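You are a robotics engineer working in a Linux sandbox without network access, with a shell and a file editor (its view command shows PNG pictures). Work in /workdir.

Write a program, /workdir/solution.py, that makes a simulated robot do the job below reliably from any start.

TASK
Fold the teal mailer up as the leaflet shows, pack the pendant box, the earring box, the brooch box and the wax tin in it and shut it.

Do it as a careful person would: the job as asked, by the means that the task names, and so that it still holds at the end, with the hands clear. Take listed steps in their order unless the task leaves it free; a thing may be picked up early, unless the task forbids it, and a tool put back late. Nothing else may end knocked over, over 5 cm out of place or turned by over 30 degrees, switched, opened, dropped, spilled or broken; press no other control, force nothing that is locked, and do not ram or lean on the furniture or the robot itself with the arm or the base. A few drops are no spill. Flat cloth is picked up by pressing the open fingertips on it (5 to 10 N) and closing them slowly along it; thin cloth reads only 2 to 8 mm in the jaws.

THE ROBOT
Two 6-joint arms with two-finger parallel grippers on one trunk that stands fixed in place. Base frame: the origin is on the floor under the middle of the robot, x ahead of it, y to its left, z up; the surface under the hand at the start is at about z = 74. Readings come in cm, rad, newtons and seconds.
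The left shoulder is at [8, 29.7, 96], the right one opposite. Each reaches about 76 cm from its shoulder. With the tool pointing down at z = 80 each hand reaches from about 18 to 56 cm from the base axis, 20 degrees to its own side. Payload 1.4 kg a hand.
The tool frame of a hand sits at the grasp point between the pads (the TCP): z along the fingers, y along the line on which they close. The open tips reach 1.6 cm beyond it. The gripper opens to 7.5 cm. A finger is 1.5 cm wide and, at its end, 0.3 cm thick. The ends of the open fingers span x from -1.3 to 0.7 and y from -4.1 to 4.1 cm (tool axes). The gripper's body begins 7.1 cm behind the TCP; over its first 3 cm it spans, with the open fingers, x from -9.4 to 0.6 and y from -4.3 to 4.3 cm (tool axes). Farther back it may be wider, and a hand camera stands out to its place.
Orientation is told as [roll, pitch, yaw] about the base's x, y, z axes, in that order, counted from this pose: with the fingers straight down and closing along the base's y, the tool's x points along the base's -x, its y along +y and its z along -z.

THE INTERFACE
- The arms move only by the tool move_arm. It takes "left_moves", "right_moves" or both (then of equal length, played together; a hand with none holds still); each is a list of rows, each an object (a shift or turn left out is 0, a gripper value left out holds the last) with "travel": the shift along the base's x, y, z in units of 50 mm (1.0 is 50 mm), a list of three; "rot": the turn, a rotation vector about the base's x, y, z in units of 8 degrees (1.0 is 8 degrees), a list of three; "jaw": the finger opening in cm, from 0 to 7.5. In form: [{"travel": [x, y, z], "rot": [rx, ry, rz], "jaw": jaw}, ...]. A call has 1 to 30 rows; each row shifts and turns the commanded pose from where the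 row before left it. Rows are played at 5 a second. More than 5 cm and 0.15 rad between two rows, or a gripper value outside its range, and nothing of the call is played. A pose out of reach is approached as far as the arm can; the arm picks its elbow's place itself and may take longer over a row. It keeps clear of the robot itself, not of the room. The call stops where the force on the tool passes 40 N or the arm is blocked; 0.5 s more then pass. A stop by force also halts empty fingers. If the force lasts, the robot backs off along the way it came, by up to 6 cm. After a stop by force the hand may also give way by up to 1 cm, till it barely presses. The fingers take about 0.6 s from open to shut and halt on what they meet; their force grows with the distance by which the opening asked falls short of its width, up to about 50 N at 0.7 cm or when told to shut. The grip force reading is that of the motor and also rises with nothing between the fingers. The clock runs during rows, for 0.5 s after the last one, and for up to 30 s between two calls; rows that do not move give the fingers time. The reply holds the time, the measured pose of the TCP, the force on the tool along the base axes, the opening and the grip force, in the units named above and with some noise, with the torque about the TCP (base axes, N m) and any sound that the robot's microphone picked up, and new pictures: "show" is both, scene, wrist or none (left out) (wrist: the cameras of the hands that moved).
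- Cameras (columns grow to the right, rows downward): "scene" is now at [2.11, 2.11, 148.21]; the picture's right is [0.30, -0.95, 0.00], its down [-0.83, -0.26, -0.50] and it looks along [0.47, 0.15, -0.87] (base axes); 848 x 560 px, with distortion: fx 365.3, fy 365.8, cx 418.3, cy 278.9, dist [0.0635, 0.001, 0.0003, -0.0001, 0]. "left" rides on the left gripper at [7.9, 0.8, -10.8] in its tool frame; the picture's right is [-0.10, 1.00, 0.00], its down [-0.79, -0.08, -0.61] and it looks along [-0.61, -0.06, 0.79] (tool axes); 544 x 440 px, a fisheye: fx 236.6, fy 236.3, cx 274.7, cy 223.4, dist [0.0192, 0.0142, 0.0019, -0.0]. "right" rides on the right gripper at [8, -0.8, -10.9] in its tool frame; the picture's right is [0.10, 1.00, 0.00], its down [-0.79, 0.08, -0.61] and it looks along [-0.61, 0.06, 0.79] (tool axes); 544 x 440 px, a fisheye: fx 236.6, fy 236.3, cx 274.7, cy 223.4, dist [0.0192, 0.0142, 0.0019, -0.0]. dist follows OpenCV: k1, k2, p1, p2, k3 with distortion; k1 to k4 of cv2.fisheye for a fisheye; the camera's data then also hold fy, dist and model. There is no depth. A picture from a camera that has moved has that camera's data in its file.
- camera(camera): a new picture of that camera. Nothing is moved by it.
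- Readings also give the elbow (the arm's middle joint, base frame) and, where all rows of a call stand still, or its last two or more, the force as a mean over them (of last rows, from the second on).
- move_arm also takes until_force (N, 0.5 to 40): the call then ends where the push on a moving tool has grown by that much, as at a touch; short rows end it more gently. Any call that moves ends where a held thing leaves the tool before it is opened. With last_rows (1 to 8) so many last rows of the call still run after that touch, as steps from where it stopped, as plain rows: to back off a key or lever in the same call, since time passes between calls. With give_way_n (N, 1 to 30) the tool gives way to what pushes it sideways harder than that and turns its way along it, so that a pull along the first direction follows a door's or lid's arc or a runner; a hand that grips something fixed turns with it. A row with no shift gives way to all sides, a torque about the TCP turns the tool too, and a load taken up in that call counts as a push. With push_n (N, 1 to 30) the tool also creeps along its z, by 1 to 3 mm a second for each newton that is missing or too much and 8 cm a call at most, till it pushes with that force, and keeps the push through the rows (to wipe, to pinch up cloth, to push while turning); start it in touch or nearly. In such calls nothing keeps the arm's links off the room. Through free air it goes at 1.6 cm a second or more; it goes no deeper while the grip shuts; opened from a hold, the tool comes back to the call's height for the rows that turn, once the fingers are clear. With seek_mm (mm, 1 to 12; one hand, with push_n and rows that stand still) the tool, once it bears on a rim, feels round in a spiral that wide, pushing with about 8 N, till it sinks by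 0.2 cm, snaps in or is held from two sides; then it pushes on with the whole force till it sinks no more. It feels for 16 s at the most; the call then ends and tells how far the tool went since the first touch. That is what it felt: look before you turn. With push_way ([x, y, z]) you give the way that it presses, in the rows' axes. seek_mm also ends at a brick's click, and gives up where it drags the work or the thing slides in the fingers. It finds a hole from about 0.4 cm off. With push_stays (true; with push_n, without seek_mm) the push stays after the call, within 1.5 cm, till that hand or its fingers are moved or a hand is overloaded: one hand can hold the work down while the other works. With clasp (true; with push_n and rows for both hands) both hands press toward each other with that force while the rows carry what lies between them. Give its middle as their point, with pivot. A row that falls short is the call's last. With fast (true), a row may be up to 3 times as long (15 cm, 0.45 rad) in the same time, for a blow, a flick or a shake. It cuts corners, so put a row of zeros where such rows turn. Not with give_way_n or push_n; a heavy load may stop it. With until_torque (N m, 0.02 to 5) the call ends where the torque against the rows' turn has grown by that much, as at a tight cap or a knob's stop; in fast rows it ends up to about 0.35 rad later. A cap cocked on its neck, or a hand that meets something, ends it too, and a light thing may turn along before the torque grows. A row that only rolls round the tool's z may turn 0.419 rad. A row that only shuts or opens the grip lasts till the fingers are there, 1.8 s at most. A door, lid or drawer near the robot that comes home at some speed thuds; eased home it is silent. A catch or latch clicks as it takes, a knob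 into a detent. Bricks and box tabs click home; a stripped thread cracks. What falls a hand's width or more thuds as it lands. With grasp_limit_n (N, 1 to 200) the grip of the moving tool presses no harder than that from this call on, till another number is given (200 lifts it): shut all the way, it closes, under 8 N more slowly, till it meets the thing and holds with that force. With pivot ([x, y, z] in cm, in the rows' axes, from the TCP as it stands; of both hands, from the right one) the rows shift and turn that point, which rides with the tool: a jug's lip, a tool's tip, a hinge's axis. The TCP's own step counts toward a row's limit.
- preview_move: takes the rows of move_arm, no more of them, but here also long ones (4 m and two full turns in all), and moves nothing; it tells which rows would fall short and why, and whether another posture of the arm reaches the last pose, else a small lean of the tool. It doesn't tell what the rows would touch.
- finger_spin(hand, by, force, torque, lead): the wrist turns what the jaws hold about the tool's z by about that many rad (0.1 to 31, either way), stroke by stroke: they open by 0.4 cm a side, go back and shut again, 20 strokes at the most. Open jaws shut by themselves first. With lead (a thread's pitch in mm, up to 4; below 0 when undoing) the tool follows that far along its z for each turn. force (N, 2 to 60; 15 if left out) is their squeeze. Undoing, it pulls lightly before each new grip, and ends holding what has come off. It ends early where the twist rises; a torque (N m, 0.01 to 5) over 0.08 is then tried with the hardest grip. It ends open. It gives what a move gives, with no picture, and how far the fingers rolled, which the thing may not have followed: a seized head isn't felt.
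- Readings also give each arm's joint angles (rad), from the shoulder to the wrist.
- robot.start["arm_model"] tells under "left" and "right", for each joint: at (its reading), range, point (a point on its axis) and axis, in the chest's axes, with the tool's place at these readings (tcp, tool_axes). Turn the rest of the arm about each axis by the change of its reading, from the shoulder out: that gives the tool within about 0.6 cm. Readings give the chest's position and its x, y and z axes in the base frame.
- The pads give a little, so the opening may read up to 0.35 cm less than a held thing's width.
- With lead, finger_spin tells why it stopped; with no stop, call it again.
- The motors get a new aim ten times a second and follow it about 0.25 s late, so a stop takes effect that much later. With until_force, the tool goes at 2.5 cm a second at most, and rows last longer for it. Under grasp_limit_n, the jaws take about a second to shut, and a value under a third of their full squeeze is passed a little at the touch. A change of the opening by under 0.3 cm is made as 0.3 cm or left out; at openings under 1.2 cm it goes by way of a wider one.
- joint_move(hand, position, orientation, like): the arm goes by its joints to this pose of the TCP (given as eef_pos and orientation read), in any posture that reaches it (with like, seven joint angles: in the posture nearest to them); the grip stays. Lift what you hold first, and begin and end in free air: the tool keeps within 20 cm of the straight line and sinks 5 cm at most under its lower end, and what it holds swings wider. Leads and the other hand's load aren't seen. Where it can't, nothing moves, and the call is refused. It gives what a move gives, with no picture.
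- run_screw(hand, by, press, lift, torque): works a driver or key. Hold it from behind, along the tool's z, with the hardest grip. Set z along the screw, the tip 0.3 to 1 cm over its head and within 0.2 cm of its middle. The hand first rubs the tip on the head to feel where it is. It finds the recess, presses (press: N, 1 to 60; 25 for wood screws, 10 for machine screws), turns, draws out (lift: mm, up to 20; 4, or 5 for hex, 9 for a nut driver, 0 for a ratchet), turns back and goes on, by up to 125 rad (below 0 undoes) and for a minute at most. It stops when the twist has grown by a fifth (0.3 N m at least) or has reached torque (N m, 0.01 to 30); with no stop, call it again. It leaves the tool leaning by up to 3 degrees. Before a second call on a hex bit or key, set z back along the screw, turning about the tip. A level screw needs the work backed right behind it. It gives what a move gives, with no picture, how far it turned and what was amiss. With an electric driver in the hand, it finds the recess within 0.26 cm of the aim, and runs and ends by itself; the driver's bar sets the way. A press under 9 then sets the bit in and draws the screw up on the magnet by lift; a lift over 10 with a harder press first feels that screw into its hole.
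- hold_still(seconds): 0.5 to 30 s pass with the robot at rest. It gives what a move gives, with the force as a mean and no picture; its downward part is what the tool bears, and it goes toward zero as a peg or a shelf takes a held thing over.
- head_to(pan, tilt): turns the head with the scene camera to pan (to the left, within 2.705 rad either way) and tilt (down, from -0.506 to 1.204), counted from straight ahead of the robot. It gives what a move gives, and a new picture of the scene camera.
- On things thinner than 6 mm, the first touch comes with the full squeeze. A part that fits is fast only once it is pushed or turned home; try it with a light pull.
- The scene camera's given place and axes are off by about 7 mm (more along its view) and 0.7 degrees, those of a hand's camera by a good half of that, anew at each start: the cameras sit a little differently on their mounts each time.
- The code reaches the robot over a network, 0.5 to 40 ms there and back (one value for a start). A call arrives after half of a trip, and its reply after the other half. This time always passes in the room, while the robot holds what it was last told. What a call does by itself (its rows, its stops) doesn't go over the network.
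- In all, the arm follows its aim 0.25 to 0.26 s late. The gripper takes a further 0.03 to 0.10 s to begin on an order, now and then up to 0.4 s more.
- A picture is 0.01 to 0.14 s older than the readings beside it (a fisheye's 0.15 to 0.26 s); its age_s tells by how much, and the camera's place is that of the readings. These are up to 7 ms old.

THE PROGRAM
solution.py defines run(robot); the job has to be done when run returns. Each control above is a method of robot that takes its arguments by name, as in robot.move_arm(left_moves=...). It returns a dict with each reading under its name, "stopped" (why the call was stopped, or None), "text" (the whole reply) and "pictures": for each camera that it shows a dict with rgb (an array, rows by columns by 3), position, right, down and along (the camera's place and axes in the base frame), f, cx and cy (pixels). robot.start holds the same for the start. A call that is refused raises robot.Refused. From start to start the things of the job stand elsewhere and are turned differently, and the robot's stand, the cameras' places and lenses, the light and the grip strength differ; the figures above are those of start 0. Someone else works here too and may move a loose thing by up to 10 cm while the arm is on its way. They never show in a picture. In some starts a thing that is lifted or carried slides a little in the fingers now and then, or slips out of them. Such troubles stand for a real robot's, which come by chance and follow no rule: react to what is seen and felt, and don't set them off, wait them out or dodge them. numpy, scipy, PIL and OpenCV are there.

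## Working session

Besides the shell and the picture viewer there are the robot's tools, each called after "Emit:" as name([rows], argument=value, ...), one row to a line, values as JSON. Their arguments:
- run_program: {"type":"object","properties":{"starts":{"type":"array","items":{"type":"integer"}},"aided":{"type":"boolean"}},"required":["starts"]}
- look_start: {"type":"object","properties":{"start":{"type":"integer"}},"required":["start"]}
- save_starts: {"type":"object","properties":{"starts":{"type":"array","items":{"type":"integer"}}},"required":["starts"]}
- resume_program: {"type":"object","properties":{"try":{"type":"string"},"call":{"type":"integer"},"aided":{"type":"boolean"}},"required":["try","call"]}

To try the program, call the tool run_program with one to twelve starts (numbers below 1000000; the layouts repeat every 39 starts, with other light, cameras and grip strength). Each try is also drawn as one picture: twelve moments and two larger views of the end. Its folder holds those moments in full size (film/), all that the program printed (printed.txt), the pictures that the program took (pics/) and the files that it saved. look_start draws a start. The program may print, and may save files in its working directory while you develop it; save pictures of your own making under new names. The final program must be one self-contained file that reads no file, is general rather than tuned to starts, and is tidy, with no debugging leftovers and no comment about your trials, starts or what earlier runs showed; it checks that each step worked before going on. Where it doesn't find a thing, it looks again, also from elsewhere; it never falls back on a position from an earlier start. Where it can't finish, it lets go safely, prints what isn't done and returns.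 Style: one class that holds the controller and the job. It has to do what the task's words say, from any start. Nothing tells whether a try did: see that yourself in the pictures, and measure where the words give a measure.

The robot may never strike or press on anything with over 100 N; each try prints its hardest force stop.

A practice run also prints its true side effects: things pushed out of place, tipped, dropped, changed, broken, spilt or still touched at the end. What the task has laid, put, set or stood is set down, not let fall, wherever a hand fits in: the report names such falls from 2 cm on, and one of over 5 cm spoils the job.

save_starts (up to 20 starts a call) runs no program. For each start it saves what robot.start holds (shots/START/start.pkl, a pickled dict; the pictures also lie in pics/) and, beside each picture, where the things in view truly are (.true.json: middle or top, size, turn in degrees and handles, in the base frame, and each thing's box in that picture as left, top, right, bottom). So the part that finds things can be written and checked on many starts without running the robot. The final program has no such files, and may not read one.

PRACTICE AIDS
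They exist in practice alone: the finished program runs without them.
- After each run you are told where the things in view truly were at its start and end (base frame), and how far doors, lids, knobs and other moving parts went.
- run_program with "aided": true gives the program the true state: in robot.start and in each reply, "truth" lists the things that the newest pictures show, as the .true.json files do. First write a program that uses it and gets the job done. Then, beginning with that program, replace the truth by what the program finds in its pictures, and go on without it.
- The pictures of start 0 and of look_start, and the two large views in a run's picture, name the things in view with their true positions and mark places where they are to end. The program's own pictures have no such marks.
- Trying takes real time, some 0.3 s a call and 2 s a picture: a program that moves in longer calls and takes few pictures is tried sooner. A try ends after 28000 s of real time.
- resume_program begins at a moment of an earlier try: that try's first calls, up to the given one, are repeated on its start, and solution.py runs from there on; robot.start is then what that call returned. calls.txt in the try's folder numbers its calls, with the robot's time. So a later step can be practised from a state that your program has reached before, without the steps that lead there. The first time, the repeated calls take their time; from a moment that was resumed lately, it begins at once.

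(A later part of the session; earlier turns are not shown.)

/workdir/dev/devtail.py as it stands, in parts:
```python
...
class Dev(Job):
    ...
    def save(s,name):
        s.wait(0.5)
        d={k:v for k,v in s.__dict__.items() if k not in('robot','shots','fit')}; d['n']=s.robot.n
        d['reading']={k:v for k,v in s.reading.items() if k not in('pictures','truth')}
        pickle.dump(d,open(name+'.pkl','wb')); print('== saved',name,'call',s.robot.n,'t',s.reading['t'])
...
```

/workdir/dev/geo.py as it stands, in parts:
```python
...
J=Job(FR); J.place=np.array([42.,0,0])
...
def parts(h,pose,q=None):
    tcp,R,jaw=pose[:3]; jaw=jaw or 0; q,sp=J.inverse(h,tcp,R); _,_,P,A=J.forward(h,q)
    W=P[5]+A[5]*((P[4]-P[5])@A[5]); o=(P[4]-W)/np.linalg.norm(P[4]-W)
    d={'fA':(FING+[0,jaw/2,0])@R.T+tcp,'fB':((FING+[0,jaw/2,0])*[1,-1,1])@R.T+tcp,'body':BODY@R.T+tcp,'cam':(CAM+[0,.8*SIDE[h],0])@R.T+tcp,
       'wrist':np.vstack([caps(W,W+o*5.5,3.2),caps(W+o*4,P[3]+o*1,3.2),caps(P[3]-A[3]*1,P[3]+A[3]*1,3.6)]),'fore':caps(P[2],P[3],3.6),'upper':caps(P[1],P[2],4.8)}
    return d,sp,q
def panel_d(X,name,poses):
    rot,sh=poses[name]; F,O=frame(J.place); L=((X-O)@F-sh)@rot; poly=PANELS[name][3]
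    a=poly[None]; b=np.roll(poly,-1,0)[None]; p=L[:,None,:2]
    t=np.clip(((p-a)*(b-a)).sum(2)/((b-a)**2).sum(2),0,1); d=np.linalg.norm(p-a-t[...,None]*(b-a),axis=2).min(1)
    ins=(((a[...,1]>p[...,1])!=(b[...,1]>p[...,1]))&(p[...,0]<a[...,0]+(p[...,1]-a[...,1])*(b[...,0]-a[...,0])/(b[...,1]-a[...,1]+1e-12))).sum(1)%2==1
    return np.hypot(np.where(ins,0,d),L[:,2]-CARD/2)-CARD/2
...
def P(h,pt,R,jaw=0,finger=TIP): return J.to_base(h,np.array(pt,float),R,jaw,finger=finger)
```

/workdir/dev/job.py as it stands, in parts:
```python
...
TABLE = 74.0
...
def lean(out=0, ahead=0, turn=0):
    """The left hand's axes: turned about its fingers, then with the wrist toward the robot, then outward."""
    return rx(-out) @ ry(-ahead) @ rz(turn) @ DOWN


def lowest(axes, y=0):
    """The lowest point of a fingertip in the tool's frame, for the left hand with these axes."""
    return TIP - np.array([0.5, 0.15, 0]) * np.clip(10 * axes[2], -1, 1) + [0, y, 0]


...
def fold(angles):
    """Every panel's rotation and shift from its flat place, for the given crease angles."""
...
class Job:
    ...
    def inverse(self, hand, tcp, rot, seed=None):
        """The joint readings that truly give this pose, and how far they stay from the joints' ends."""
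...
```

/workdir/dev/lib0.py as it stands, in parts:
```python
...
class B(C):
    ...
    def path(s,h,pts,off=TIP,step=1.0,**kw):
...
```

```bash
cd /workdir/dev; cat p4_fold.py devtail.py e7.py; cat mk.sh d.sh
```

```text
    # ---- folding ----

    def prise(self, hand, edge, out, length, axes, tilt):
        """Bends a flat panel of that length up at its edge, so that a finger fits under it.

        One fingertip stands behind the crease and the other on the table beyond the edge. The jaws
        nip the edge and go on closing, while the hand rocks over the standing finger.
        """
        out = np.array([*out, 0.0])
        wide = min(7.5, length + 2.3)

        def rock(angle, gap, reach, jaw, height=CARD - 0.05, force=(0, 0, 0)):
            finger = [0.2 - 0.5 * np.clip(10 * axes[2, 0], -1, 1), -np.sign(axes[:, 1] @ out) * gap / 2, 1.6]
            tilted = spin(np.cross(out, [0, 0, 1]) * np.radians(angle)) @ axes
            return self.to_base(hand, [*edge, height] - reach * out, tilted, jaw, force, finger)

        force, gap = [0, 0, -20] - 4 * out, length + 0.8
        self.travel(hand, rock(-3.5, wide, wide - 0.5, wide, 1.3), 4)
        self.follow(hand, [rock(-3.5, wide, wide - 0.5, wide), rock(-3.5, wide, wide - 0.5, wide, force=[0, 0, -18])], 0.5)
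        self.follow(hand, [rock(-3.5, wide - 0.7, wide - 0.6, length - 0.3, force=force)], 0.5, grasp_limit_n=7.5)
        self.note(hand)
        poses = []
        for angle in np.linspace(0, tilt, 4):
            reach = length + gap * cos(angle) - np.sqrt(length**2 - (gap * sin(angle))**2)
            poses.append(rock(angle, gap, reach, None, force=force))
        self.follow(hand, poses, 0.45)
        self.wait(0.5)
        self.note(hand)
        self.follow(hand, [rock(tilt, gap, reach, gap + 1.2, 0.6), rock(tilt / 2, gap, reach, gap + 1.2, 2.5)], 1)

    def note(self, hand):
        pass

    def slide(self, goal, force=8):
        """Drags the flat mailer to another place under a fingertip of each hand."""
        start, paths = self.place, {}
        axes, spot = lean(10, 15), np.array([0, 11.5, CARD])
        for hand in SIDE:
            self.reach(hand, spot + [0, 0, 1], axes, 0, 5, lowest(axes))
        count = int(np.abs(goal - start).max()) + 1
        for hand in SIDE:
            down = [self.to_base(hand, spot, axes, 0, [0, 0, -f], lowest(axes)) for f in (0, force)]
            for k in np.arange(1, count + 1) / count:
                down.append(self.to_base(hand, spot, axes, 0, [0, 0, -force], lowest(axes), start + (goal - start) * k))
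            paths[hand] = self.line(hand, down, 1.2)
        self.play(paths)
        self.note('left')
        self.place = goal
        self.play({hand: self.line(hand, [self.to_base(hand, spot + [0, 0, z], axes, finger=lowest(axes)) for z in (0.3, 3)], 1) for hand in SIDE})

    def raise_back(self, hand):
        """Lifts the lid by its wing and folds the back wall far over, so that it stays upright."""
        def behind(angle, v=None):
            v = v or np.interp(angle, [0, 10, 25], [8.7, 8.4, 6.5])
            flat = lean(np.interp(angle, [0, 15, 60, 120], [65, 78, 78, 68]), np.interp(angle, [0, 60, 140], [22, 16, 5]))
            axes = flat @ rz(np.interp(angle, [0, 20, 140], [0, 12, 100]))
            return [5.15 + 11.5 * cos(angle) + 0.15 * sin(angle), v, 0.25 + 11.5 * sin(angle)], axes

        other, finger = OTHER[hand], np.array([0.6, 3.75, 1.6])
        self.hold_down(other, 1, 6.5, lean(35, 0, -90), 18)
        self.reach(hand, *behind(0, 13.2), 7.5, 4, finger)
        self.stroke(hand, [behind(0)], 0.7, finger)
        self.note(hand)
        for a in (10, 25, 45, 70, 90):
            self.angles['back'] = a
            self.stroke(hand, [behind(b) for b in (a - 4, a)], 1.2, finger)
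            self.note(hand)
        self.angles['back'] = 55
        self.stroke(hand, [behind(b) for b in (70, 50)], 2, finger)
        self.hold_down(other, 1, 11, lean(45, 0, -90), 18, 2.5)
        for a in (70, 90, 110, 125, 140, 145):
            self.angles['back'] = min(a, 140)
            self.stroke(hand, [behind(b) for b in (a - 4, a)], 1.5, finger)
            self.note(hand)
        self.wait(5)
        self.note(hand)
        self.angles['back'] = 82
        self.stroke(hand, [behind(b) for b in range(135, 74, -15)] + [behind(75, 15)], 1.5, finger)

import pickle, time, traceback
np.set_printoptions(precision=2, suppress=True, linewidth=200)
SHORT={'front wall':'front','back wall':'back','lid':'lid','tuck flap':'tuck'}
for _h in SIDE:
    for _a,_b in (('front ear',)*2,('back ear',)*2,('outer wall','outer'),('wall top','top'),('inner wall','inner'),('lid wing','wing')): SHORT[f'{_h} {_a}']=f'{_h} {_b}'
class Spy:
    def __init__(s,rb): s.rb=rb; s.start=rb.start; s.Refused=rb.Refused; s.n=0; s.T={}; s.fresh=set(); s.see(rb.start); s.log=[]
    def see(s,r):
        if 'truth' in r:
            s.fresh=set()
            for t in r['truth']:
                k=t['name'].replace('teal mailer ',''); k=SHORT.get(k,k); s.T[k]=t; s.fresh.add(k)
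    def __getattr__(s,k):
        f=getattr(s.rb,k)
        def g(**kw):
            r=f(**kw); s.n+=1; s.see(r)
            if k!='preview_move':
                ex=[l[:150] for l in r['text'].split('\n') if l and not l.startswith(('stops so far','t:','left_','right_','chest','head','left joints','right joints'))] if k!='camera' else []
                if ex or r['stopped']: print(f'  [{s.n}]',r['stopped'] or '',*ex)
            return r
        return g
class Dev(Job):
    KEEP=('arm','flaws','scene_flaws','aim','joints','place','angles')
    def __init__(s,robot,state=None):
        spy=Spy(robot); s.shots=[]
        if state:
            d=pickle.load(open('/workdir/runs/'+state+'.pkl','rb')); spy.n=d.pop('n'); s.push={h:FREE for h in SIDE}; s.__dict__.update(d); s.robot=spy; s.push={h:p if len(p)==6 else FREE for h,p in s.push.items()}
        else: Job.__init__(s,spy)
    def save(s,name):
        s.wait(0.5)
        d={k:v for k,v in s.__dict__.items() if k not in('robot','shots','fit')}; d['n']=s.robot.n
        d['reading']={k:v for k,v in s.reading.items() if k not in('pictures','truth')}
        pickle.dump(d,open(name+'.pkl','wb')); print('== saved',name,'call',s.robot.n,'t',s.reading['t'])
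    def A(s,*names):
        T=s.robot.T; names=names or [k for k in PANELS if k in s.robot.fresh and abs(T[k].get('now',0))>0.6]
        return ' '.join(f"{k.replace('left ','L').replace('right ','R').replace(' ear','E')}={T[k]['now'] if k in s.robot.fresh else '?'}" for k in names if k in T)
    def tplace(s):
        T=s.robot.T; m=T['teal mailer']; ang={k:T[k]['now'] for k in PANELS if k in T and 'now' in T[k]}; poses=fold(ang)
        A=[[0,0]];B=[m['centre'][:2]]
        C=s.__dict__.setdefault('CEN',{'front':(-7.82,0),'back':(7.81,0),'lid':(15.45,0),'tuck':(22.76,0),**{f'{h} {n}':(u,v*g) for h,g in SIDE.items() for n,u,v in(('outer',0,11.48),('top',0,14.47),('inner',0,17.4))}})
        for k,c in C.items():
            if k in s.robot.fresh and PANELS[k][0] in s.robot.fresh|{'floor'}: A.append((poses[k][0]@[*c,.15]+poses[k][1])[:2]); B.append(T[k]['centre'][:2])
        A=np.array(A);B=np.array(B); a=A-A.mean(0); b=B-B.mean(0)
        yaw=np.degrees(np.arctan2((a[:,0]*b[:,1]-a[:,1]*b[:,0]).sum(),(a*b).sum())) if len(A)>2 else m['yaw']+90
        return np.r_[m['centre'][:2],yaw]
    def say(s,tag,h=None,finger=TIP):
        o=f'{tag} [{s.robot.n}]'
        if h: o+=f" at {s.where(h,finger)} F {np.round(rz(-s.place[2])@s.reading[h+'_force']*[1,SIDE[h],1])} gap {s.reading[h+'_finger_gap']}"
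        print(o,s.A(),'P',s.tplace().round(1) if 'teal mailer' in s.robot.T else '')
    def note(s,h):
        if s.__dict__.get('looky'): s.snap()
        T=s.robot.T; seen=s.__dict__.setdefault('seen',{})
        ch=[k for k in PANELS if k in s.robot.fresh and 'now' in T[k] and abs(T[k]['now']-seen.get(k,0))>1.5]
        for k in ch: seen[k]=T[k]['now']
        o=OTHER[h]; hold=f" | hold {s.where(o).round(1)} {np.round(rz(-s.place[2])@s.reading[o+'_force']*[1,SIDE[o],1])}" if s.push[o].any() else ''
        m=T['teal mailer']
        print(f"  [{s.robot.n}] {h[0]} {s.where(h).round(1)} g{s.reading[h+'_finger_gap']:.1f}/{s.reading[h+'_gripper_force']:.0f}",s.A(*ch) if ch else '',hold,*m['centre'],m['yaw']+90)
    def sync(s):
        s.snap()
        if 'off' not in s.__dict__: s.off=s.place-s.tplace()
        s.place=s.tplace()+s.off
    def shot(s,name,cam='scene'):
        p=s.snap(cam); q={k:v for k,v in p.items() if k not in('teal','wood','card')}
        pickle.dump(dict(pic=q,T={k:s.robot.T[k] for k in s.robot.fresh},place=s.place,angles=dict(s.angles),hands={h:s.hand_pose(h) for h in SIDE}),open(f'shot_{name}.pkl','wb')); return p
def run(robot):
    j=Dev(robot,'021_start33/cal'); L,R='left','right'; j.sync()
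    j.slide(np.array([38.,0,0])); j.park(); j.sync(); j.say('slid')
    j.prise(R,(-10.5,4),(-1,0),5.35,lean(15,0,-90),29)
    j.sync(); j.prise(R,(-2.5,19.97),(0,1),5.0,lean(0,20,0),32); j.park(R); j.sync()
    j.prise(L,(-2.5,19.97),(0,1),5.0,lean(0,20,0),32); j.sync()
    j.prise(L,(16.3,12.13),(0,1),4.5,lean(0,35,0),24); j.sync(); j.say('wing'); j.save('prised'); j.looky=True
    j.raise_back(L); j.park(); j.sync(); j.say('back'); j.save('back')
#!/bin/sh
cd /workdir/dev; cat p[0-9]_*.py > job.py; cat job.py devtail.py $1 > ../solution.py; python -c "compile(open('/workdir/solution.py').read(),'s','exec')"
#!/bin/sh
# build + dry run, hiding intended finger contacts
./mk.sh $1; python dry.py "$@" 2>&1 | sed -E "s#[lr] fing/($SKIP) [-0-9.@/]*;##g" | grep -v ':[0-9]* *$' | tail -${N:-25}
```

Emit:
resume_program(try="021_start33", call=50, aided=true)

```text
start 33: the program ran to its end; ended at 186 s after 75 calls; force stops 0; side effects: none; picture: runs/031_start33/film.png
truly, at the start (base frame, cm): teal mailer middle [42.1, 2.7, 74.1], turned -84.0 degrees; pendant box middle [45.8, 27.1, 74.9], turned -30.0 degrees; teal mailer inside top [42.5, 2.7, 74.3], turned -84.0 degrees; earring box middle [59.0, -16.9, 74.9], turned -66.0 degrees; brooch box middle [55.1, -24.2, 74.9], turned 57.0 degrees; wax tin middle [47.3, 19.7, 74.8], turned -55.0 degrees; teal mailer right front ear middle [35.5, -8.7, 74.1], turned to -0.0 degrees (shut 90.0, open 0.0); teal mailer right outer wall middle [43.2, -8.8, 74.1], turned to -0.0 degrees (shut 90.0, open 0.0); teal mailer front wall middle [34.4, 1.9, 74.1], turned to 0.0 degrees (shut 90.0, open 0.0); teal mailer right wall top middle [43.5, -11.7, 74.1], turned to -0.0 degrees (shut 90.0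, open 0.0); teal mailer right inner wall middle [43.8, -14.6, 74.1], turned to -0.0 degrees (shut 90.0, open 0.0); teal mailer right back ear middle [50.8, -7.2, 74.1], turned to 0.0 degrees (shut 90.0, open 0.0); teal mailer left front ear middle [33.5, 12.6, 74.1], turned to -0.0 degrees (shut 90.0, open 0.0); teal mailer back wall middle [49.9, 3.4, 74.1], turned to -0.0 degrees (shut 90.0, open 0.0); teal mailer left outer wall middle [41.0, 14.1, 74.1], turned to -0.0 degrees (shut 90.0, open 0.0); teal mailer right lid wing middle [58.5, -5.4, 74.1], turned to 0.0 degrees (shut 90.0, open 0.0)
truly, at the end (base frame, cm): teal mailer middle [34.3, -0.9, 74.2], turned -67.0 degrees; pendant box middle [45.8, 27.1, 74.9], turned -30.0 degrees; teal mailer inside top [34.6, -0.7, 74.3], turned -67.0 degrees; earring box middle [59.0, -16.9, 74.9], turned -66.0 degrees; brooch box middle [55.1, -24.2, 74.9], turned 57.0 degrees; wax tin middle [47.3, 19.7, 74.8], turned -55.0 degrees; teal mailer left inner wall middle [27.5, 15.1, 74.8], turned to 13.3 degrees (shut 90.0, open 0.0); teal mailer left lid wing middle [41.2, 12.4, 82.3], turned to 16.8 degrees (shut 90.0, open 0.0); teal mailer right front ear middle [31.5, -13.7, 74.8], turned to 1.4 degrees (shut 90.0, open 0.0); teal mailer right inner wall middle [41.0, -16.8, 74.8], turned to 12.2 degrees (shut 90.0, open 0.0); teal mailer left wall top middle [28.6, 12.5, 74.2], turned to 1.0 degrees (shut 90.0, open 0.0); teal mailer left back ear middle [36.4, 11.7, 76.0], turned to 0.3 degrees (shut 90.0, open 0.0); teal mailer right wall top middle [39.9, -14.2, 74.2], turned to 1.3 degrees (shut 90.0, open 0.0); teal mailer left outer wall middle [29.8, 9.7, 74.2], turned to 0.0 degrees (shut 90.0, open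 0.0); teal mailer right outer wall middle [38.7, -11.5, 74.1], turned to -0.0 degrees (shut 90.0, open 0.0); teal mailer left front ear middle [23.1, 6.1, 74.8], turned to 0.0 degrees (shut 90.0, open 0.0)
truly, parts that move: teal mailer right front ear turns from 90 (shut) to 0 (open) degrees: -0 at the start, -0 to 1.4 on the way, 1.4 at the end; teal mailer right outer wall turns from 90 (shut) to 0 (open) degrees: -0 at the start, -0.3 to 2.6 on the way, -0 at the end; teal mailer front wall turns from 90 (shut) to 0 (open) degrees: 0 at the start, 0 to 38.2 on the way, 14.4 at the end; teal mailer right wall top turns from 90 (shut) to 0 (open) degrees: -0 at the start, -0 to 9.2 on the way, 1.3 at the end; teal mailer right inner wall turns from 90 (shut) to 0 (open) degrees: -0 at the start, -0 to 33.2 on the way, 12.2 at the end; teal mailer right back ear turns from 90 (shut) to 0 (open) degrees: 0 at the start, 0 to 0.6 on the way, 0.6 at the end; teal mailer left front ear turns from 90 (shut) to 0 (open) degrees: -0 at the start, -0 to -0 on the way, 0 at the end; teal mailer back wall turns from 90 (shut) to 0 (open) degrees: -0 at the start, -0.1 to 84.2 on the way, 48.1 at the end
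  [54] l [-2.2  9.8  0.3] g0.0/43   | hold [-4.7 13.4  0.3] [ 3. -1.  4.] 39.4 1.0 74.1 1.0
slid [58]  P [39.   0.8  1.3]
  [61] r [-7.9  4.  -0.2] g6.5/8   38.7 0.8 74.1 1.0
  [63] r [-7.1  3.8  1.6] g5.8/8 front=37.1  38.7 0.8 74.1 1.0
  [68] r [-2.7 17.1 -0.3] g6.8/6 front=14.5  38.8 0.5 74.2 2.0
  [70] r [-2.4 16.4  1.7] g5.8/7 Rtop=9.2 Rinner=33.2  38.8 0.5 74.2 2.0
  [76] l [-2.7 17.1 -0.2] g6.8/6   38.7 0.7 74.2 1.0
  [78] l [-2.3 16.2  1.8] g5.9/8 Ltop=8.4 Linner=34.9  38.8 0.7 74.2 2.0
  [83] l [15.6  9.3 -1. ] g6.4/8 Ltop=1.2 Linner=13.4  38.8 0.8 74.2 2.0
  [85] l [16.   8.7  0.9] g5.7/9 Lwing=37.3  38.8 0.8 74.2 2.0
wing [87] Ltop=1.2 Linner=13.4 Lwing=15.0 P [38.8  0.8  1.6]
== saved prised call 88 t 134.8
  [93] l [17.   7.3  3.8] g7.5/0 Rtop=1.1 Rinner=12.2 Lwing=19.0  | hold [0.5 6.7 0. ] [-0.  2. 24.] 38.8 0.8 74.1 1.0
  [95] l [16.6  7.4  5.6] g7.5/0 back=6.5 lid=3.2 Lwing=20.8  | hold [0.5 6.7 0. ] [-1.  2. 23.] 38.8 0.8 74.1 1.0
  [97] l [15.7  6.1  7.9] g7.5/1 back=15.4 lid=8.5  | hold [0.4 6.7 0. ] [-1.  3. 24.] 38.9 0.8 74.3 1.0
  [99] l [12.6  5.7 10.9] g7.5/0 back=35.8 Lwing=23.1  | hold [0.4 6.7 0. ] [-1.  3. 24.] 38.9 0.8 74.3 1.0
  [101] l [ 7.4  5.4 13.2] g7.5/1 back=62.7  | hold [0.4 6.7 0. ] [-0.  2. 24.] 38.9 0.8 74.2 1.0
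  [103] l [ 2.7  5.5 13.3] g7.5/1 back=84.2 Lwing=17.4  | hold [0.4 6.7 0. ] [-0.  2. 24.] 38.9 0.8 74.1 1.0
  [108] l [ 7.   5.2 13.6] g7.5/1 lid=2.6 Router=1.7  | hold [ 0.6 11.2  0.1] [-1.  4. 24.] 37.7 0.2 74.4 4.0
  [110] l [ 2.7  5.3 13.4] g7.5/1 lid=4.9  | hold [ 0.6 11.2  0.1] [-0.  4. 24.] 37.7 0.2 74.2 4.0
  [112] l [-0.7  5.7 12.3] g7.5/1 Router=0.0 Rwing=-7.6  | hold [ 0.6 11.1  0.1] [-2.  4. 23.] 37.1 0.2 74.2 7.0
  [114] l [-3.1  5.9 10.7] g7.5/1 lid=8.3 Rwing=-15.1  | hold [ 0.6 11.   0.1] [-3.  4. 22.] 36.0 -0.1 74.1 13.0
  [116] l [-5.3  6.2  8.4] g7.5/1 lid=6.4 Rwing=-21.3  | hold [ 0.6 10.9  0.1] [-4.  3. 21.] 34.7 -0.7 74.1 20.0
  [118] l [-5.8  6.2  7.6] g7.5/0   | hold [ 0.6 10.9  0.1] [-1.  2. 22.] 34.4 -0.8 74.1 22.0
  [120] l [-6.1  6.3  7.5] g7.5/0 lid=4.8 Rwing=-19.7  | hold [ 0.6 10.9  0.1] [-2.  2. 22.] 34.3 -0.9 74.1 23.0
back [124] RfrontE=1.4 Ltop=1.0 Rtop=1.3 Linner=13.3 Rinner=12.2 Lwing=16.8 P [34.3 -0.9 22.9]
== saved back call 125 t 186.1
```

View /workdir/runs/031_start33/film.png

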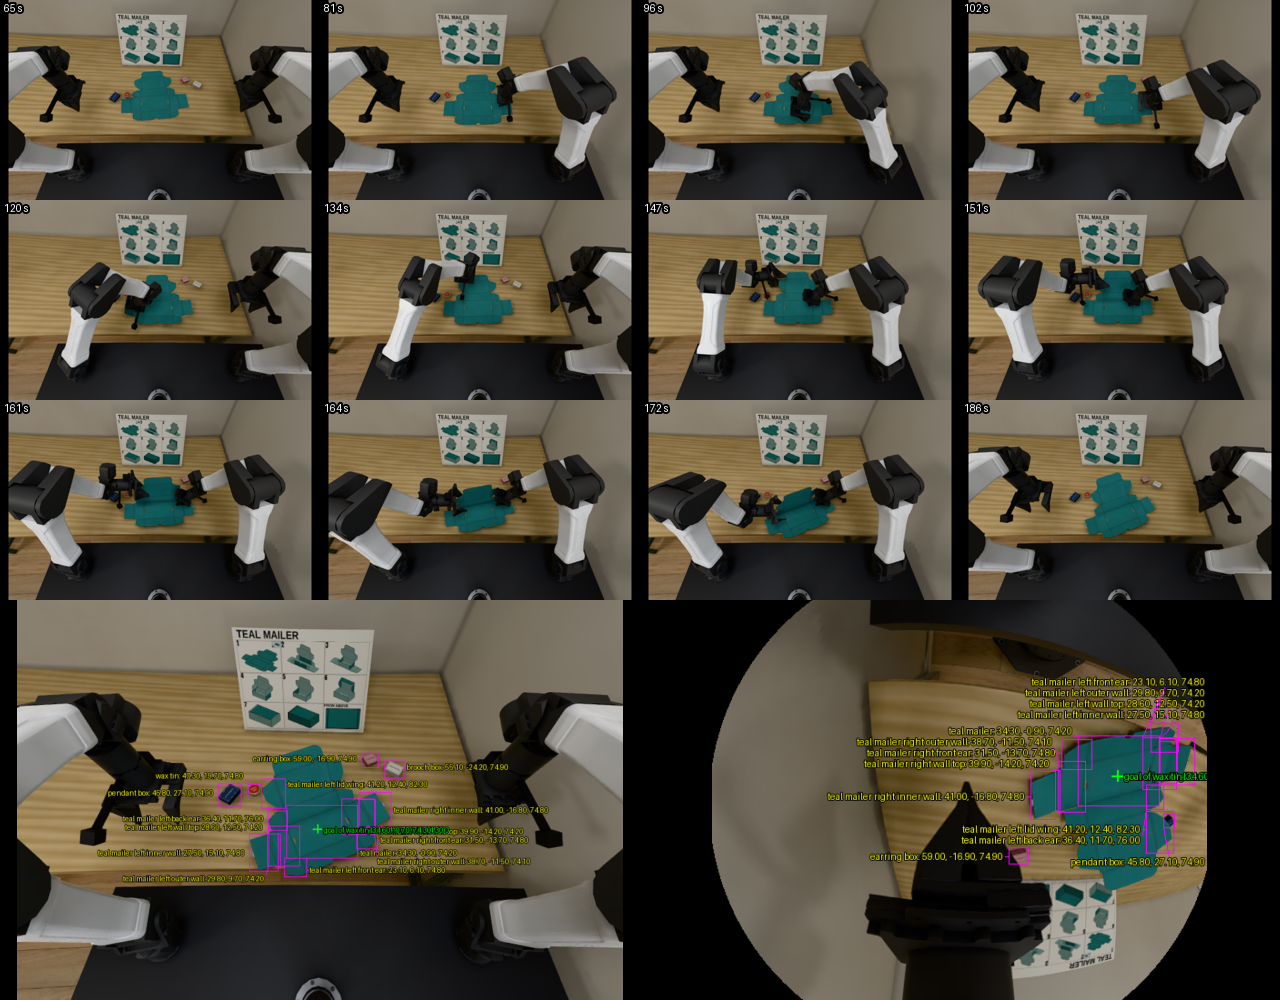

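```bash
cd /workdir/runs/031_start33; ls . film pics | head -80; cat /workdir/dev/geo.py
```

```text
.:
back.pkl
calls.txt
film
film.png
pics
printed.txt
prised.pkl
solution.py

film:
00_65s.png
01_81s.png
02_96s.png
03_102s.png
04_120s.png
05_134s.png
06_147s.png
07_151s.png
08_161s.png
09_164s.png
10_172s.png
11_186s.png

pics:
063_scene.json
063_scene.png
072_scene.json
072_scene.png
081_scene.json
081_scene.png
091_scene.json
091_scene.png
099_scene.json
099_scene.png
107_scene.json
107_scene.png
114_scene.json
114_scene.png
116_scene.json
116_scene.png
118_scene.json
118_scene.png
120_scene.json
120_scene.png
122_scene.json
122_scene.png
124_scene.json
124_scene.png
129_scene.json
129_scene.png
131_scene.json
131_scene.png
133_scene.json
133_scene.png
135_scene.json
135_scene.png
137_scene.json
137_scene.png
139_scene.json
139_scene.png
141_scene.json
141_scene.png
146_scene.json
146_scene.png
import pickle,numpy as np,cv2
from job import *
from scipy.spatial import cKDTree, ConvexHull
np.set_printoptions(precision=1,suppress=True,linewidth=200)
class FR:
    start=pickle.load(open('/workdir/shots/33/start.pkl','rb'))
J=Job(FR); J.place=np.array([42.,0,0])
def hull_pts(V,ds=0.45):
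    V=np.array(V,float); out=[]
    for a,b,c in V[ConvexHull(V).simplices]:
        n=int(max(np.linalg.norm(b-a),np.linalg.norm(c-a),np.linalg.norm(c-b))/ds)+1
        i,k=np.mgrid[:n+1,:n+1].reshape(2,-1); m=i+k<=n; out.append(a+np.outer(i[m]/n,b-a)+np.outer(k[m]/n,c-a))
    P=np.vstack(out); return P[np.unique(np.round(P/(ds*.7)),axis=0,return_index=True)[1]]
def box(x,y,z): return [(a,b,c) for a in x for b in y for c in z]
PROF=[(0.7,1.6),(-0.3,1.6),(-1.2,0.6),(-3.5,-2),(-6.2,-4.2),(-9.5,-5.5),(0.7,-5.5)]
th=lambda z:0.25+(1.6-z)*0.25
def slab(p): return hull_pts([(x,y,z) for x,z in p for y in(0,th(z))],.35)
FING=np.vstack([slab([(0.7,1.6),(-.3,1.6),(-3.5,-2),(.7,-2)]),slab([(.7,-2),(-3.5,-2),(-6.2,-4.2),(.7,-4.2)]),slab([(.7,-4.2),(-6.2,-4.2),(-9.5,-5.5),(.7,-5.5)]),hull_pts(box((-9.5,.7),(0,2.0),(-5.5,-7.1)),.6)])
cyl=lambda c,r,z0,z1:[(c+r*cos(a),r*sin(a),z) for a in range(0,360,30) for z in(z0,z1)]
BODY=np.vstack([hull_pts(box((-9.4,.6),(-4.3,4.3),(-7.1,-9.3)),.7),hull_pts(cyl(-4.4,3,-9,-17),.8)])
CAM=np.vstack([hull_pts(box((6.6,9.6),(-1.4,1.4),(-9.6,-12.8)),.7),hull_pts(box((-2,7),(-.5,.5),(-11,-12)),.7)])
def sph(c,r,n=60):
    k=np.arange(n)+.5; ph=np.arccos(1-2*k/n); t=np.pi*(1+5**.5)*k
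    return c+r*np.c_[np.cos(t)*np.sin(ph),np.sin(t)*np.sin(ph),np.cos(ph)]
def caps(a,b,r): return np.vstack([sph(a+(b-a)*k,r) for k in np.linspace(0,1,int(np.linalg.norm(b-a)/2)+2)])
def parts(h,pose,q=None):
    tcp,R,jaw=pose[:3]; jaw=jaw or 0; q,sp=J.inverse(h,tcp,R); _,_,P,A=J.forward(h,q)
    W=P[5]+A[5]*((P[4]-P[5])@A[5]); o=(P[4]-W)/np.linalg.norm(P[4]-W)
    d={'fA':(FING+[0,jaw/2,0])@R.T+tcp,'fB':((FING+[0,jaw/2,0])*[1,-1,1])@R.T+tcp,'body':BODY@R.T+tcp,'cam':(CAM+[0,.8*SIDE[h],0])@R.T+tcp,
       'wrist':np.vstack([caps(W,W+o*5.5,3.2),caps(W+o*4,P[3]+o*1,3.2),caps(P[3]-A[3]*1,P[3]+A[3]*1,3.6)]),'fore':caps(P[2],P[3],3.6),'upper':caps(P[1],P[2],4.8)}
    return d,sp,q
def panel_d(X,name,poses):
    rot,sh=poses[name]; F,O=frame(J.place); L=((X-O)@F-sh)@rot; poly=PANELS[name][3]
    a=poly[None]; b=np.roll(poly,-1,0)[None]; p=L[:,None,:2]
    t=np.clip(((p-a)*(b-a)).sum(2)/((b-a)**2).sum(2),0,1); d=np.linalg.norm(p-a-t[...,None]*(b-a),axis=2).min(1)
    ins=(((a[...,1]>p[...,1])!=(b[...,1]>p[...,1]))&(p[...,0]<a[...,0]+(p[...,1]-a[...,1])*(b[...,0]-a[...,0])/(b[...,1]-a[...,1]+1e-12))).sum(1)%2==1
    return np.hypot(np.where(ins,0,d),L[:,2]-CARD/2)-CARD/2
def plate(X): return np.hypot(np.maximum(X[:,0]-16.5,0),np.maximum(np.abs(X[:,2]-84.2)-2.8,0)).min()
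def both(**k):
    o={}
    for n,v in k.items():
        n=n.replace('_',' ')
        if n in PANELS: o[n]=v
        else: o['left '+n]=v; o['right '+n]=v
    return o
def check(L=None,R=None,angles={},lim=1.0,skip=(),tag=''):
    poses=fold(angles); out=[]; D={}
    for h,p in(('left',L),('right',R)):
        if p is None: continue
        d,sp,q=parts(h,p); D[h]=d; s=f'{h[0].upper()}: spare {sp:.2f}'
        for k in('fA','fB','body','cam','wrist'):
            z=d[k][:,2].min()-TABLE
            if z<lim and k[0]!='f': s+=f' {k}/table {z:.1f}'
            if plate(d[k])<2.5: s+=f' {k}/plate {plate(d[k]):.1f}'
        for n in PANELS:
            if n in skip: continue
            c=min((panel_d(d[k],n,poses).min(),k) for k in('fA','fB','body','cam','wrist'))
            if c[0]<lim: s+=f' {c[1]}/{n} {c[0]:.1f}'
        out.append(s)
    if len(D)==2:
        t={k:cKDTree(v) for k,v in D['right'].items()}
        c=min((t[b].query(D['left'][a][::2])[0].min(),a,b) for a in D['left'] for b in t); out.append('LR %.1f %s/%s'%c)
    print(tag,' | '.join(out)); return D
def view(D,angles,size=430,c=(2,0,7),sc=9):
    F,O=frame(J.place); poses=fold(angles); ims=[]
    for Rv in(np.array([[0,-1,0],[-1,0,0],[0,0,1.]]),np.array([[0,-1,0],[0,0,-1],[-1,0,0.]]),np.array([[-1,0,0],[0,0,-1],[0,1,0.]])):
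        im=np.full((size,size,3),255,np.uint8); pr=lambda X:(((X-c)@Rv.T)[:,:2]*sc+size/2).astype(np.int32)
        for h,col in(('left',(200,60,60)),('right',(60,60,200))):
            for k,X in D.get(h,{}).items():
                for p in pr((X-O)@F): cv2.circle(im,tuple(map(int,p)),0,col if k[0]!='f' or k=='fore' else (0,0,0))
        for n in PANELS:
            rot,sh=poses[n]; cv2.polylines(im,[pr(np.c_[PANELS[n][3],np.full(len(PANELS[n][3]),CARD/2)]@rot.T+sh)],True,(0,150,0),1)
        ims.append(im)
    return np.hstack(ims)
def P(h,pt,R,jaw=0,finger=TIP): return J.to_base(h,np.array(pt,float),R,jaw,finger=finger)
```

```bash
cd /workdir/runs/031_start33; python -c "
from PIL import Image
fs=['124','129','131','133','135','137']
W=Image.new('RGB',(1440,1080))
for i,f in enumerate(fs):
    im=Image.open(f'pics/{f}_scene.png').crop((280,190,600,350+0)).resize((720,360),Image.LANCZOS)
    im=im.point(lambda v:int(255*(v/255)**0.6))
    W.paste(im,((i%2)*720,(i//2)*360))
W.save('/workdir/v.png')"
```

```text
(no output)
```

View /workdir/v.png

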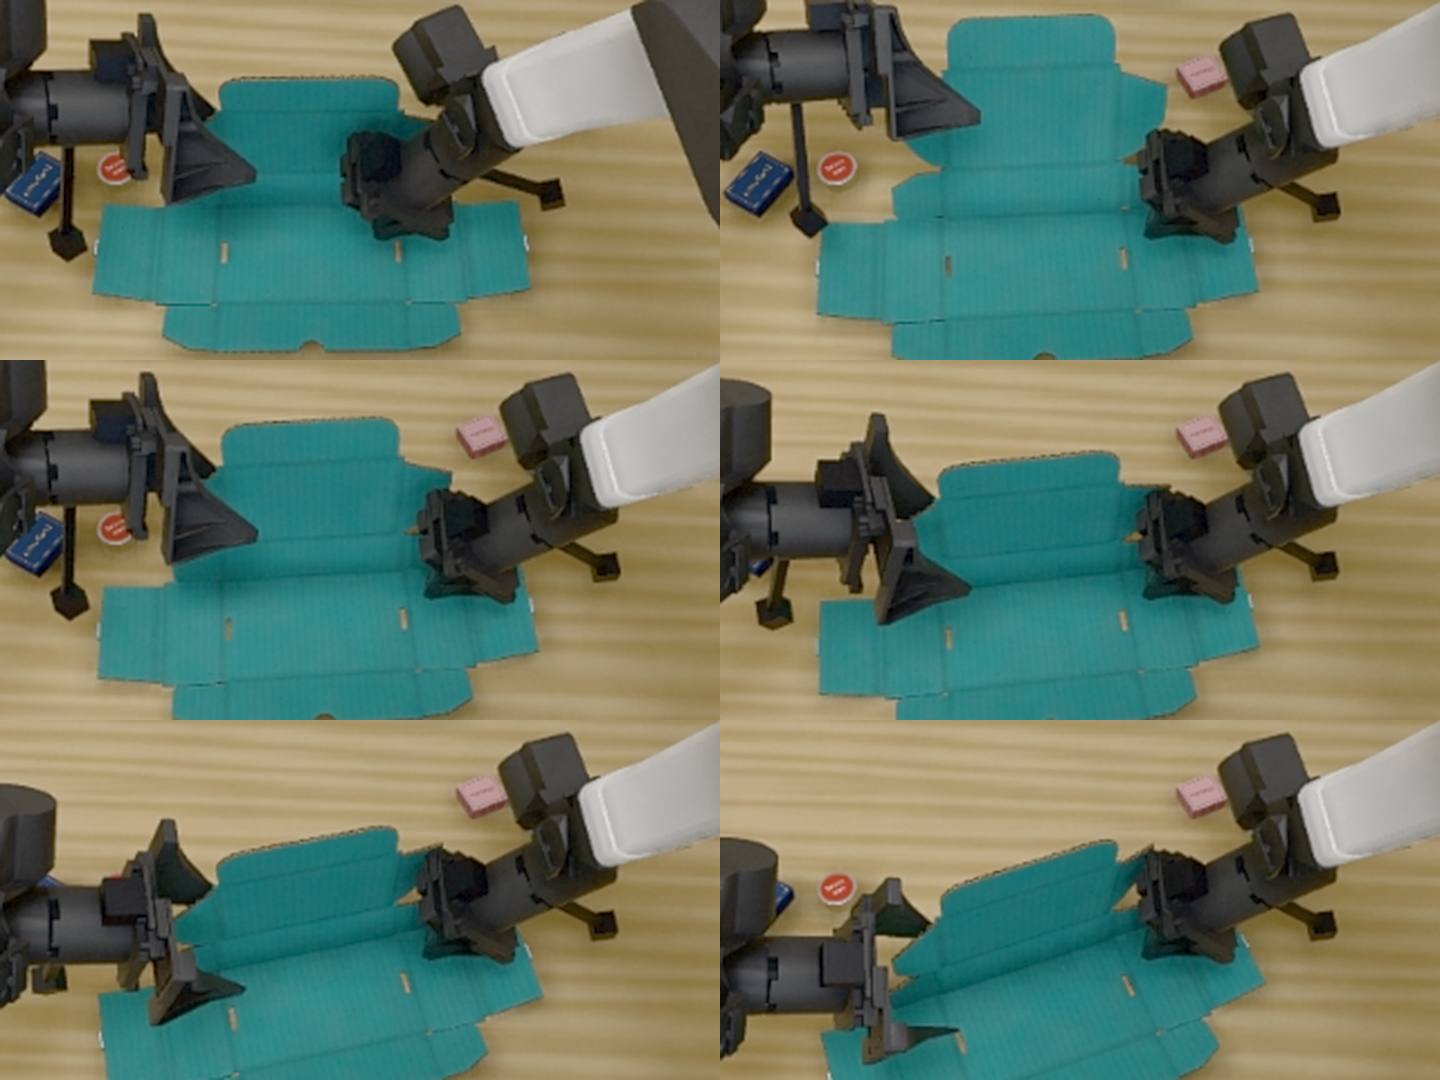

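```bash
cd /workdir/dev; cat dry.py; cat > /tmp/s1.py <<'E'
import sys; sys.path.insert(0,'/workdir/dev')
from geo import *
J.place=np.array([38.,0,0])
PS=[fold({'back':a,'lid':l,'right inner':13,'front':14}) for a,l in((80,5),(95,8),(110,8),(125,8),(140,8))]
res=[]
for u,v in((-3,7.3),(-2,7.3)):
  for out in(30,40,50,58):
    for ah in(-10,0,15,30):
      for t in(-150,-135,-120,-30,0,20,40,60):
        R=lean(out,ah,t)
        p=P('right',[u,v,.35],R,0,lowest(R))
        q,sp=J.inverse('right',p[0],p[1])
        if sp<0.05: continue
        d,sp,q=parts('right',p)
        X=np.vstack([d[k] for k in('fA','fB','body','cam')])[::3]
        low=min(d[k][:,2].min()-TABLE for k in('body','cam','wrist'))
        if low<1.2: continue
        c=min((panel_d(X,n,ps).min(),n) for ps in PS for n in('back','lid','tuck','right wing','right back ear'))
        c2=panel_d(X,'right inner',PS[0]).min()
        res.append((round(c[0],1),c[1],u,v,out,ah,t,round(sp,2),round(low,1),round(c2,1)))
for r in sorted(res)[::-1][:25]: print(*r)
E
time python /tmp/s1.py
```

```text
# offline dry run: python dry.py eN.py [x y yaw]
import sys,pickle,numpy as np
sys.path.insert(0,'/workdir/dev')
import geo; from geo import *
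import job
class Dev(Job):
    def __init__(s,robot=None,state=None):
        Job.__init__(s,FR); s.n=0; s.jaw={h:0 for h in SIDE}; s.place=np.array([float(a) for a in sys.argv[2:5]] or [42.6,2.5,5.4])
        if state:
            d=pickle.load(open('/workdir/runs/'+state+'.pkl','rb')); d.pop('n'); keep=dict(d); s.__dict__.update(keep)
            s.push={h:p if len(p)==6 else FREE for h,p in s.push.items()}
            for h in SIDE: s.jaw[h]=s.reading[h+'_finger_gap']
        s.reading=dict(s.reading); s.robot=s; s.T={}; s.last=None; s.start=FR.start
    def head_to(s,**k): return s.reading
    def play(s,paths,**o):
        geo.J.place=s.place; geo.J.flaws=s.flaws; geo.J.arm=s.arm; worst={}; n=max(len(p) for p in paths.values()); s.n+=1; poses=fold(s.angles); cache={}
        for k in range(n):
            for h,p in paths.items():
                q,jaw,s.push[h]=p[min(k,len(p)-1)]; s.joints[h]=q; s.jaw[h]=s.jaw[h] if jaw is None else jaw
                t,R=s.forward(h,q)[:2]
                if np.linalg.norm(t-s.aim[h][0])>4.9 or np.linalg.norm(turn_between(s.aim[h][1],R))>.149: worst['ROW '+h]=(-1,k)
                s.aim[h]=(t,R)
            if k%max(1,n//7) and k!=n-1: continue
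            D={}
            for h in SIDE:
                if h in paths or h not in cache: cache[h]=parts(h,(*s.true_pose(h,s.joints[h]),s.jaw[h]))[0]
                D[h]=cache[h]
            def note(key,v,lim):
                if v<lim and v<worst.get(key,(9,))[0]: worst[key]=(v,k)
            t={b:cKDTree(v) for b,v in D['right'].items()}
            c=min((t[b].query(D['left'][a][::3],distance_upper_bound=4)[0].min(),a,b) for a in D['left'] for b in t); note(f'LR {c[1]}/{c[2]}',c[0],2.6)
            for h in paths:
                q=s.joints[h]; r=s.arm[h]['range']; note(h[0]+' spare*10',10*min((q-r[:,0]).min(),(r[:,1]-q).min()),.6)
                for p in('fA','fB','body','cam','wrist'):
                    X=D[h][p]
                    if p[0]!='f': note(f'{h[0]} {p}/table',X[:,2].min()-TABLE,1.2)
                    note(f'{h[0]} {p}/plate',plate(X),2.5)
                    for nm in PANELS:
                        if any(abs(s.angles.get(x,0))>5 for x in(nm,PANELS[nm][0],'back' if nm in('tuck','left wing','right wing') else nm)) or p[0]!='f':
                            note(f'{h[0]} {p if p[0]!="f" else "fing"}/{nm}',panel_d(X[::2],nm,poses).min(),.4 if p[0]=='f' else 1)
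        for h in SIDE:
            t,R=s.forward(h,s.joints[h])[:2]; s.reading[h+'_eef_pos']=t; s.reading[h+'_orientation']=Rotation.from_matrix(R@DOWN).as_euler('xyz'); s.reading[h+'_joint angles']=np.insert(s.joints[h],2,0); s.reading[h+'_finger_gap']=s.jaw[h] if 'grasp_limit_n' not in o or s.jaw[h]>0 else 6.1
        s.D=D
        if worst:
            import traceback; fr=[f for f in traceback.extract_stack() if f.name not in('play','stroke','travel','<module>','park','reach','hold_down','follow')][-1]
            print(f'  !{fr.name}:{fr.lineno}',' '.join(f'{a} {v[0]:.1f}@{v[1]}/{n};' for a,v in worst.items()))
        return True
    def wait(s,t): pass
    def snap(s,*a): pass
    shot=snap
    def calibrate(s): return True
    def fit_flat(s,p,place,*a): return place,None
    def look(s,*a,**k): pass
    def save(s,n): pass
    def sync(s): pass
    def say(s,*a,**k): pass
    def A(s,*a): return ''
    def draw(s,f='/tmp/m.png'): cv2.imwrite(f,view(s.D,s.angles)[...,::-1])
g=dict(vars(job)); g.update(Dev=Dev,print=lambda *a,**k:None,DRY=True,pickle=pickle)
exec(compile(open(sys.argv[1]).read(),sys.argv[1],'exec'),g); g['run'](None); print('dry ok')
0.5 right wing -3 7.3 50 30 -150 0.07 1.8 3.9
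0.2 right wing -2 7.3 58 15 -150 0.34 1.5 1.7
0.2 right wing -3 7.3 58 15 -150 0.3 1.5 1.7
0.0 tuck -3 7.3 58 15 -135 0.32 1.3 1.1
0.0 tuck -3 7.3 40 30 -150 0.3 2.9 4.3
-0.0 right wing -2 7.3 58 15 0 0.68 1.3 0.6
-0.0 right wing -2 7.3 50 30 20 0.4 1.7 0.7
0.0 right wing -3 7.3 58 15 0 0.63 1.3 0.6
0.0 right wing -3 7.3 50 30 20 0.36 1.7 0.7
-0.0 right wing -3 7.3 40 30 40 0.38 2.0 0.7
-0.1 tuck -2 7.3 50 15 -135 0.39 3.1 2.1
-0.1 tuck -2 7.3 40 30 -120 0.38 3.4 3.0
-0.1 tuck -2 7.3 30 15 -120 0.62 5.8 5.2
-0.1 tuck -2 7.3 30 15 -135 0.51 5.5 5.6
-0.1 tuck -3 7.3 50 30 -120 0.26 1.8 1.5
-0.1 tuck -3 7.3 50 30 -135 0.17 2.0 2.4
-0.1 tuck -3 7.3 50 15 -120 0.4 1.9 1.6
-0.1 tuck -3 7.3 40 30 -120 0.35 3.4 3.0
-0.1 tuck -3 7.3 40 30 -135 0.32 3.1 4.4
-0.1 tuck -3 7.3 40 15 -120 0.48 4.3 3.1
-0.1 tuck -3 7.3 40 0 -135 0.32 4.7 3.2
-0.1 tuck -3 7.3 30 30 -120 0.44 4.3 5.1
-0.1 tuck -3 7.3 30 30 -135 0.4 4.1 5.5
-0.1 tuck -3 7.3 30 15 -120 0.58 5.8 5.2
-0.1 tuck -3 7.3 30 15 -135 0.53 5.5 5.6
real	0m8.443s
user	0m7.953s
sys	0m0.540s
```

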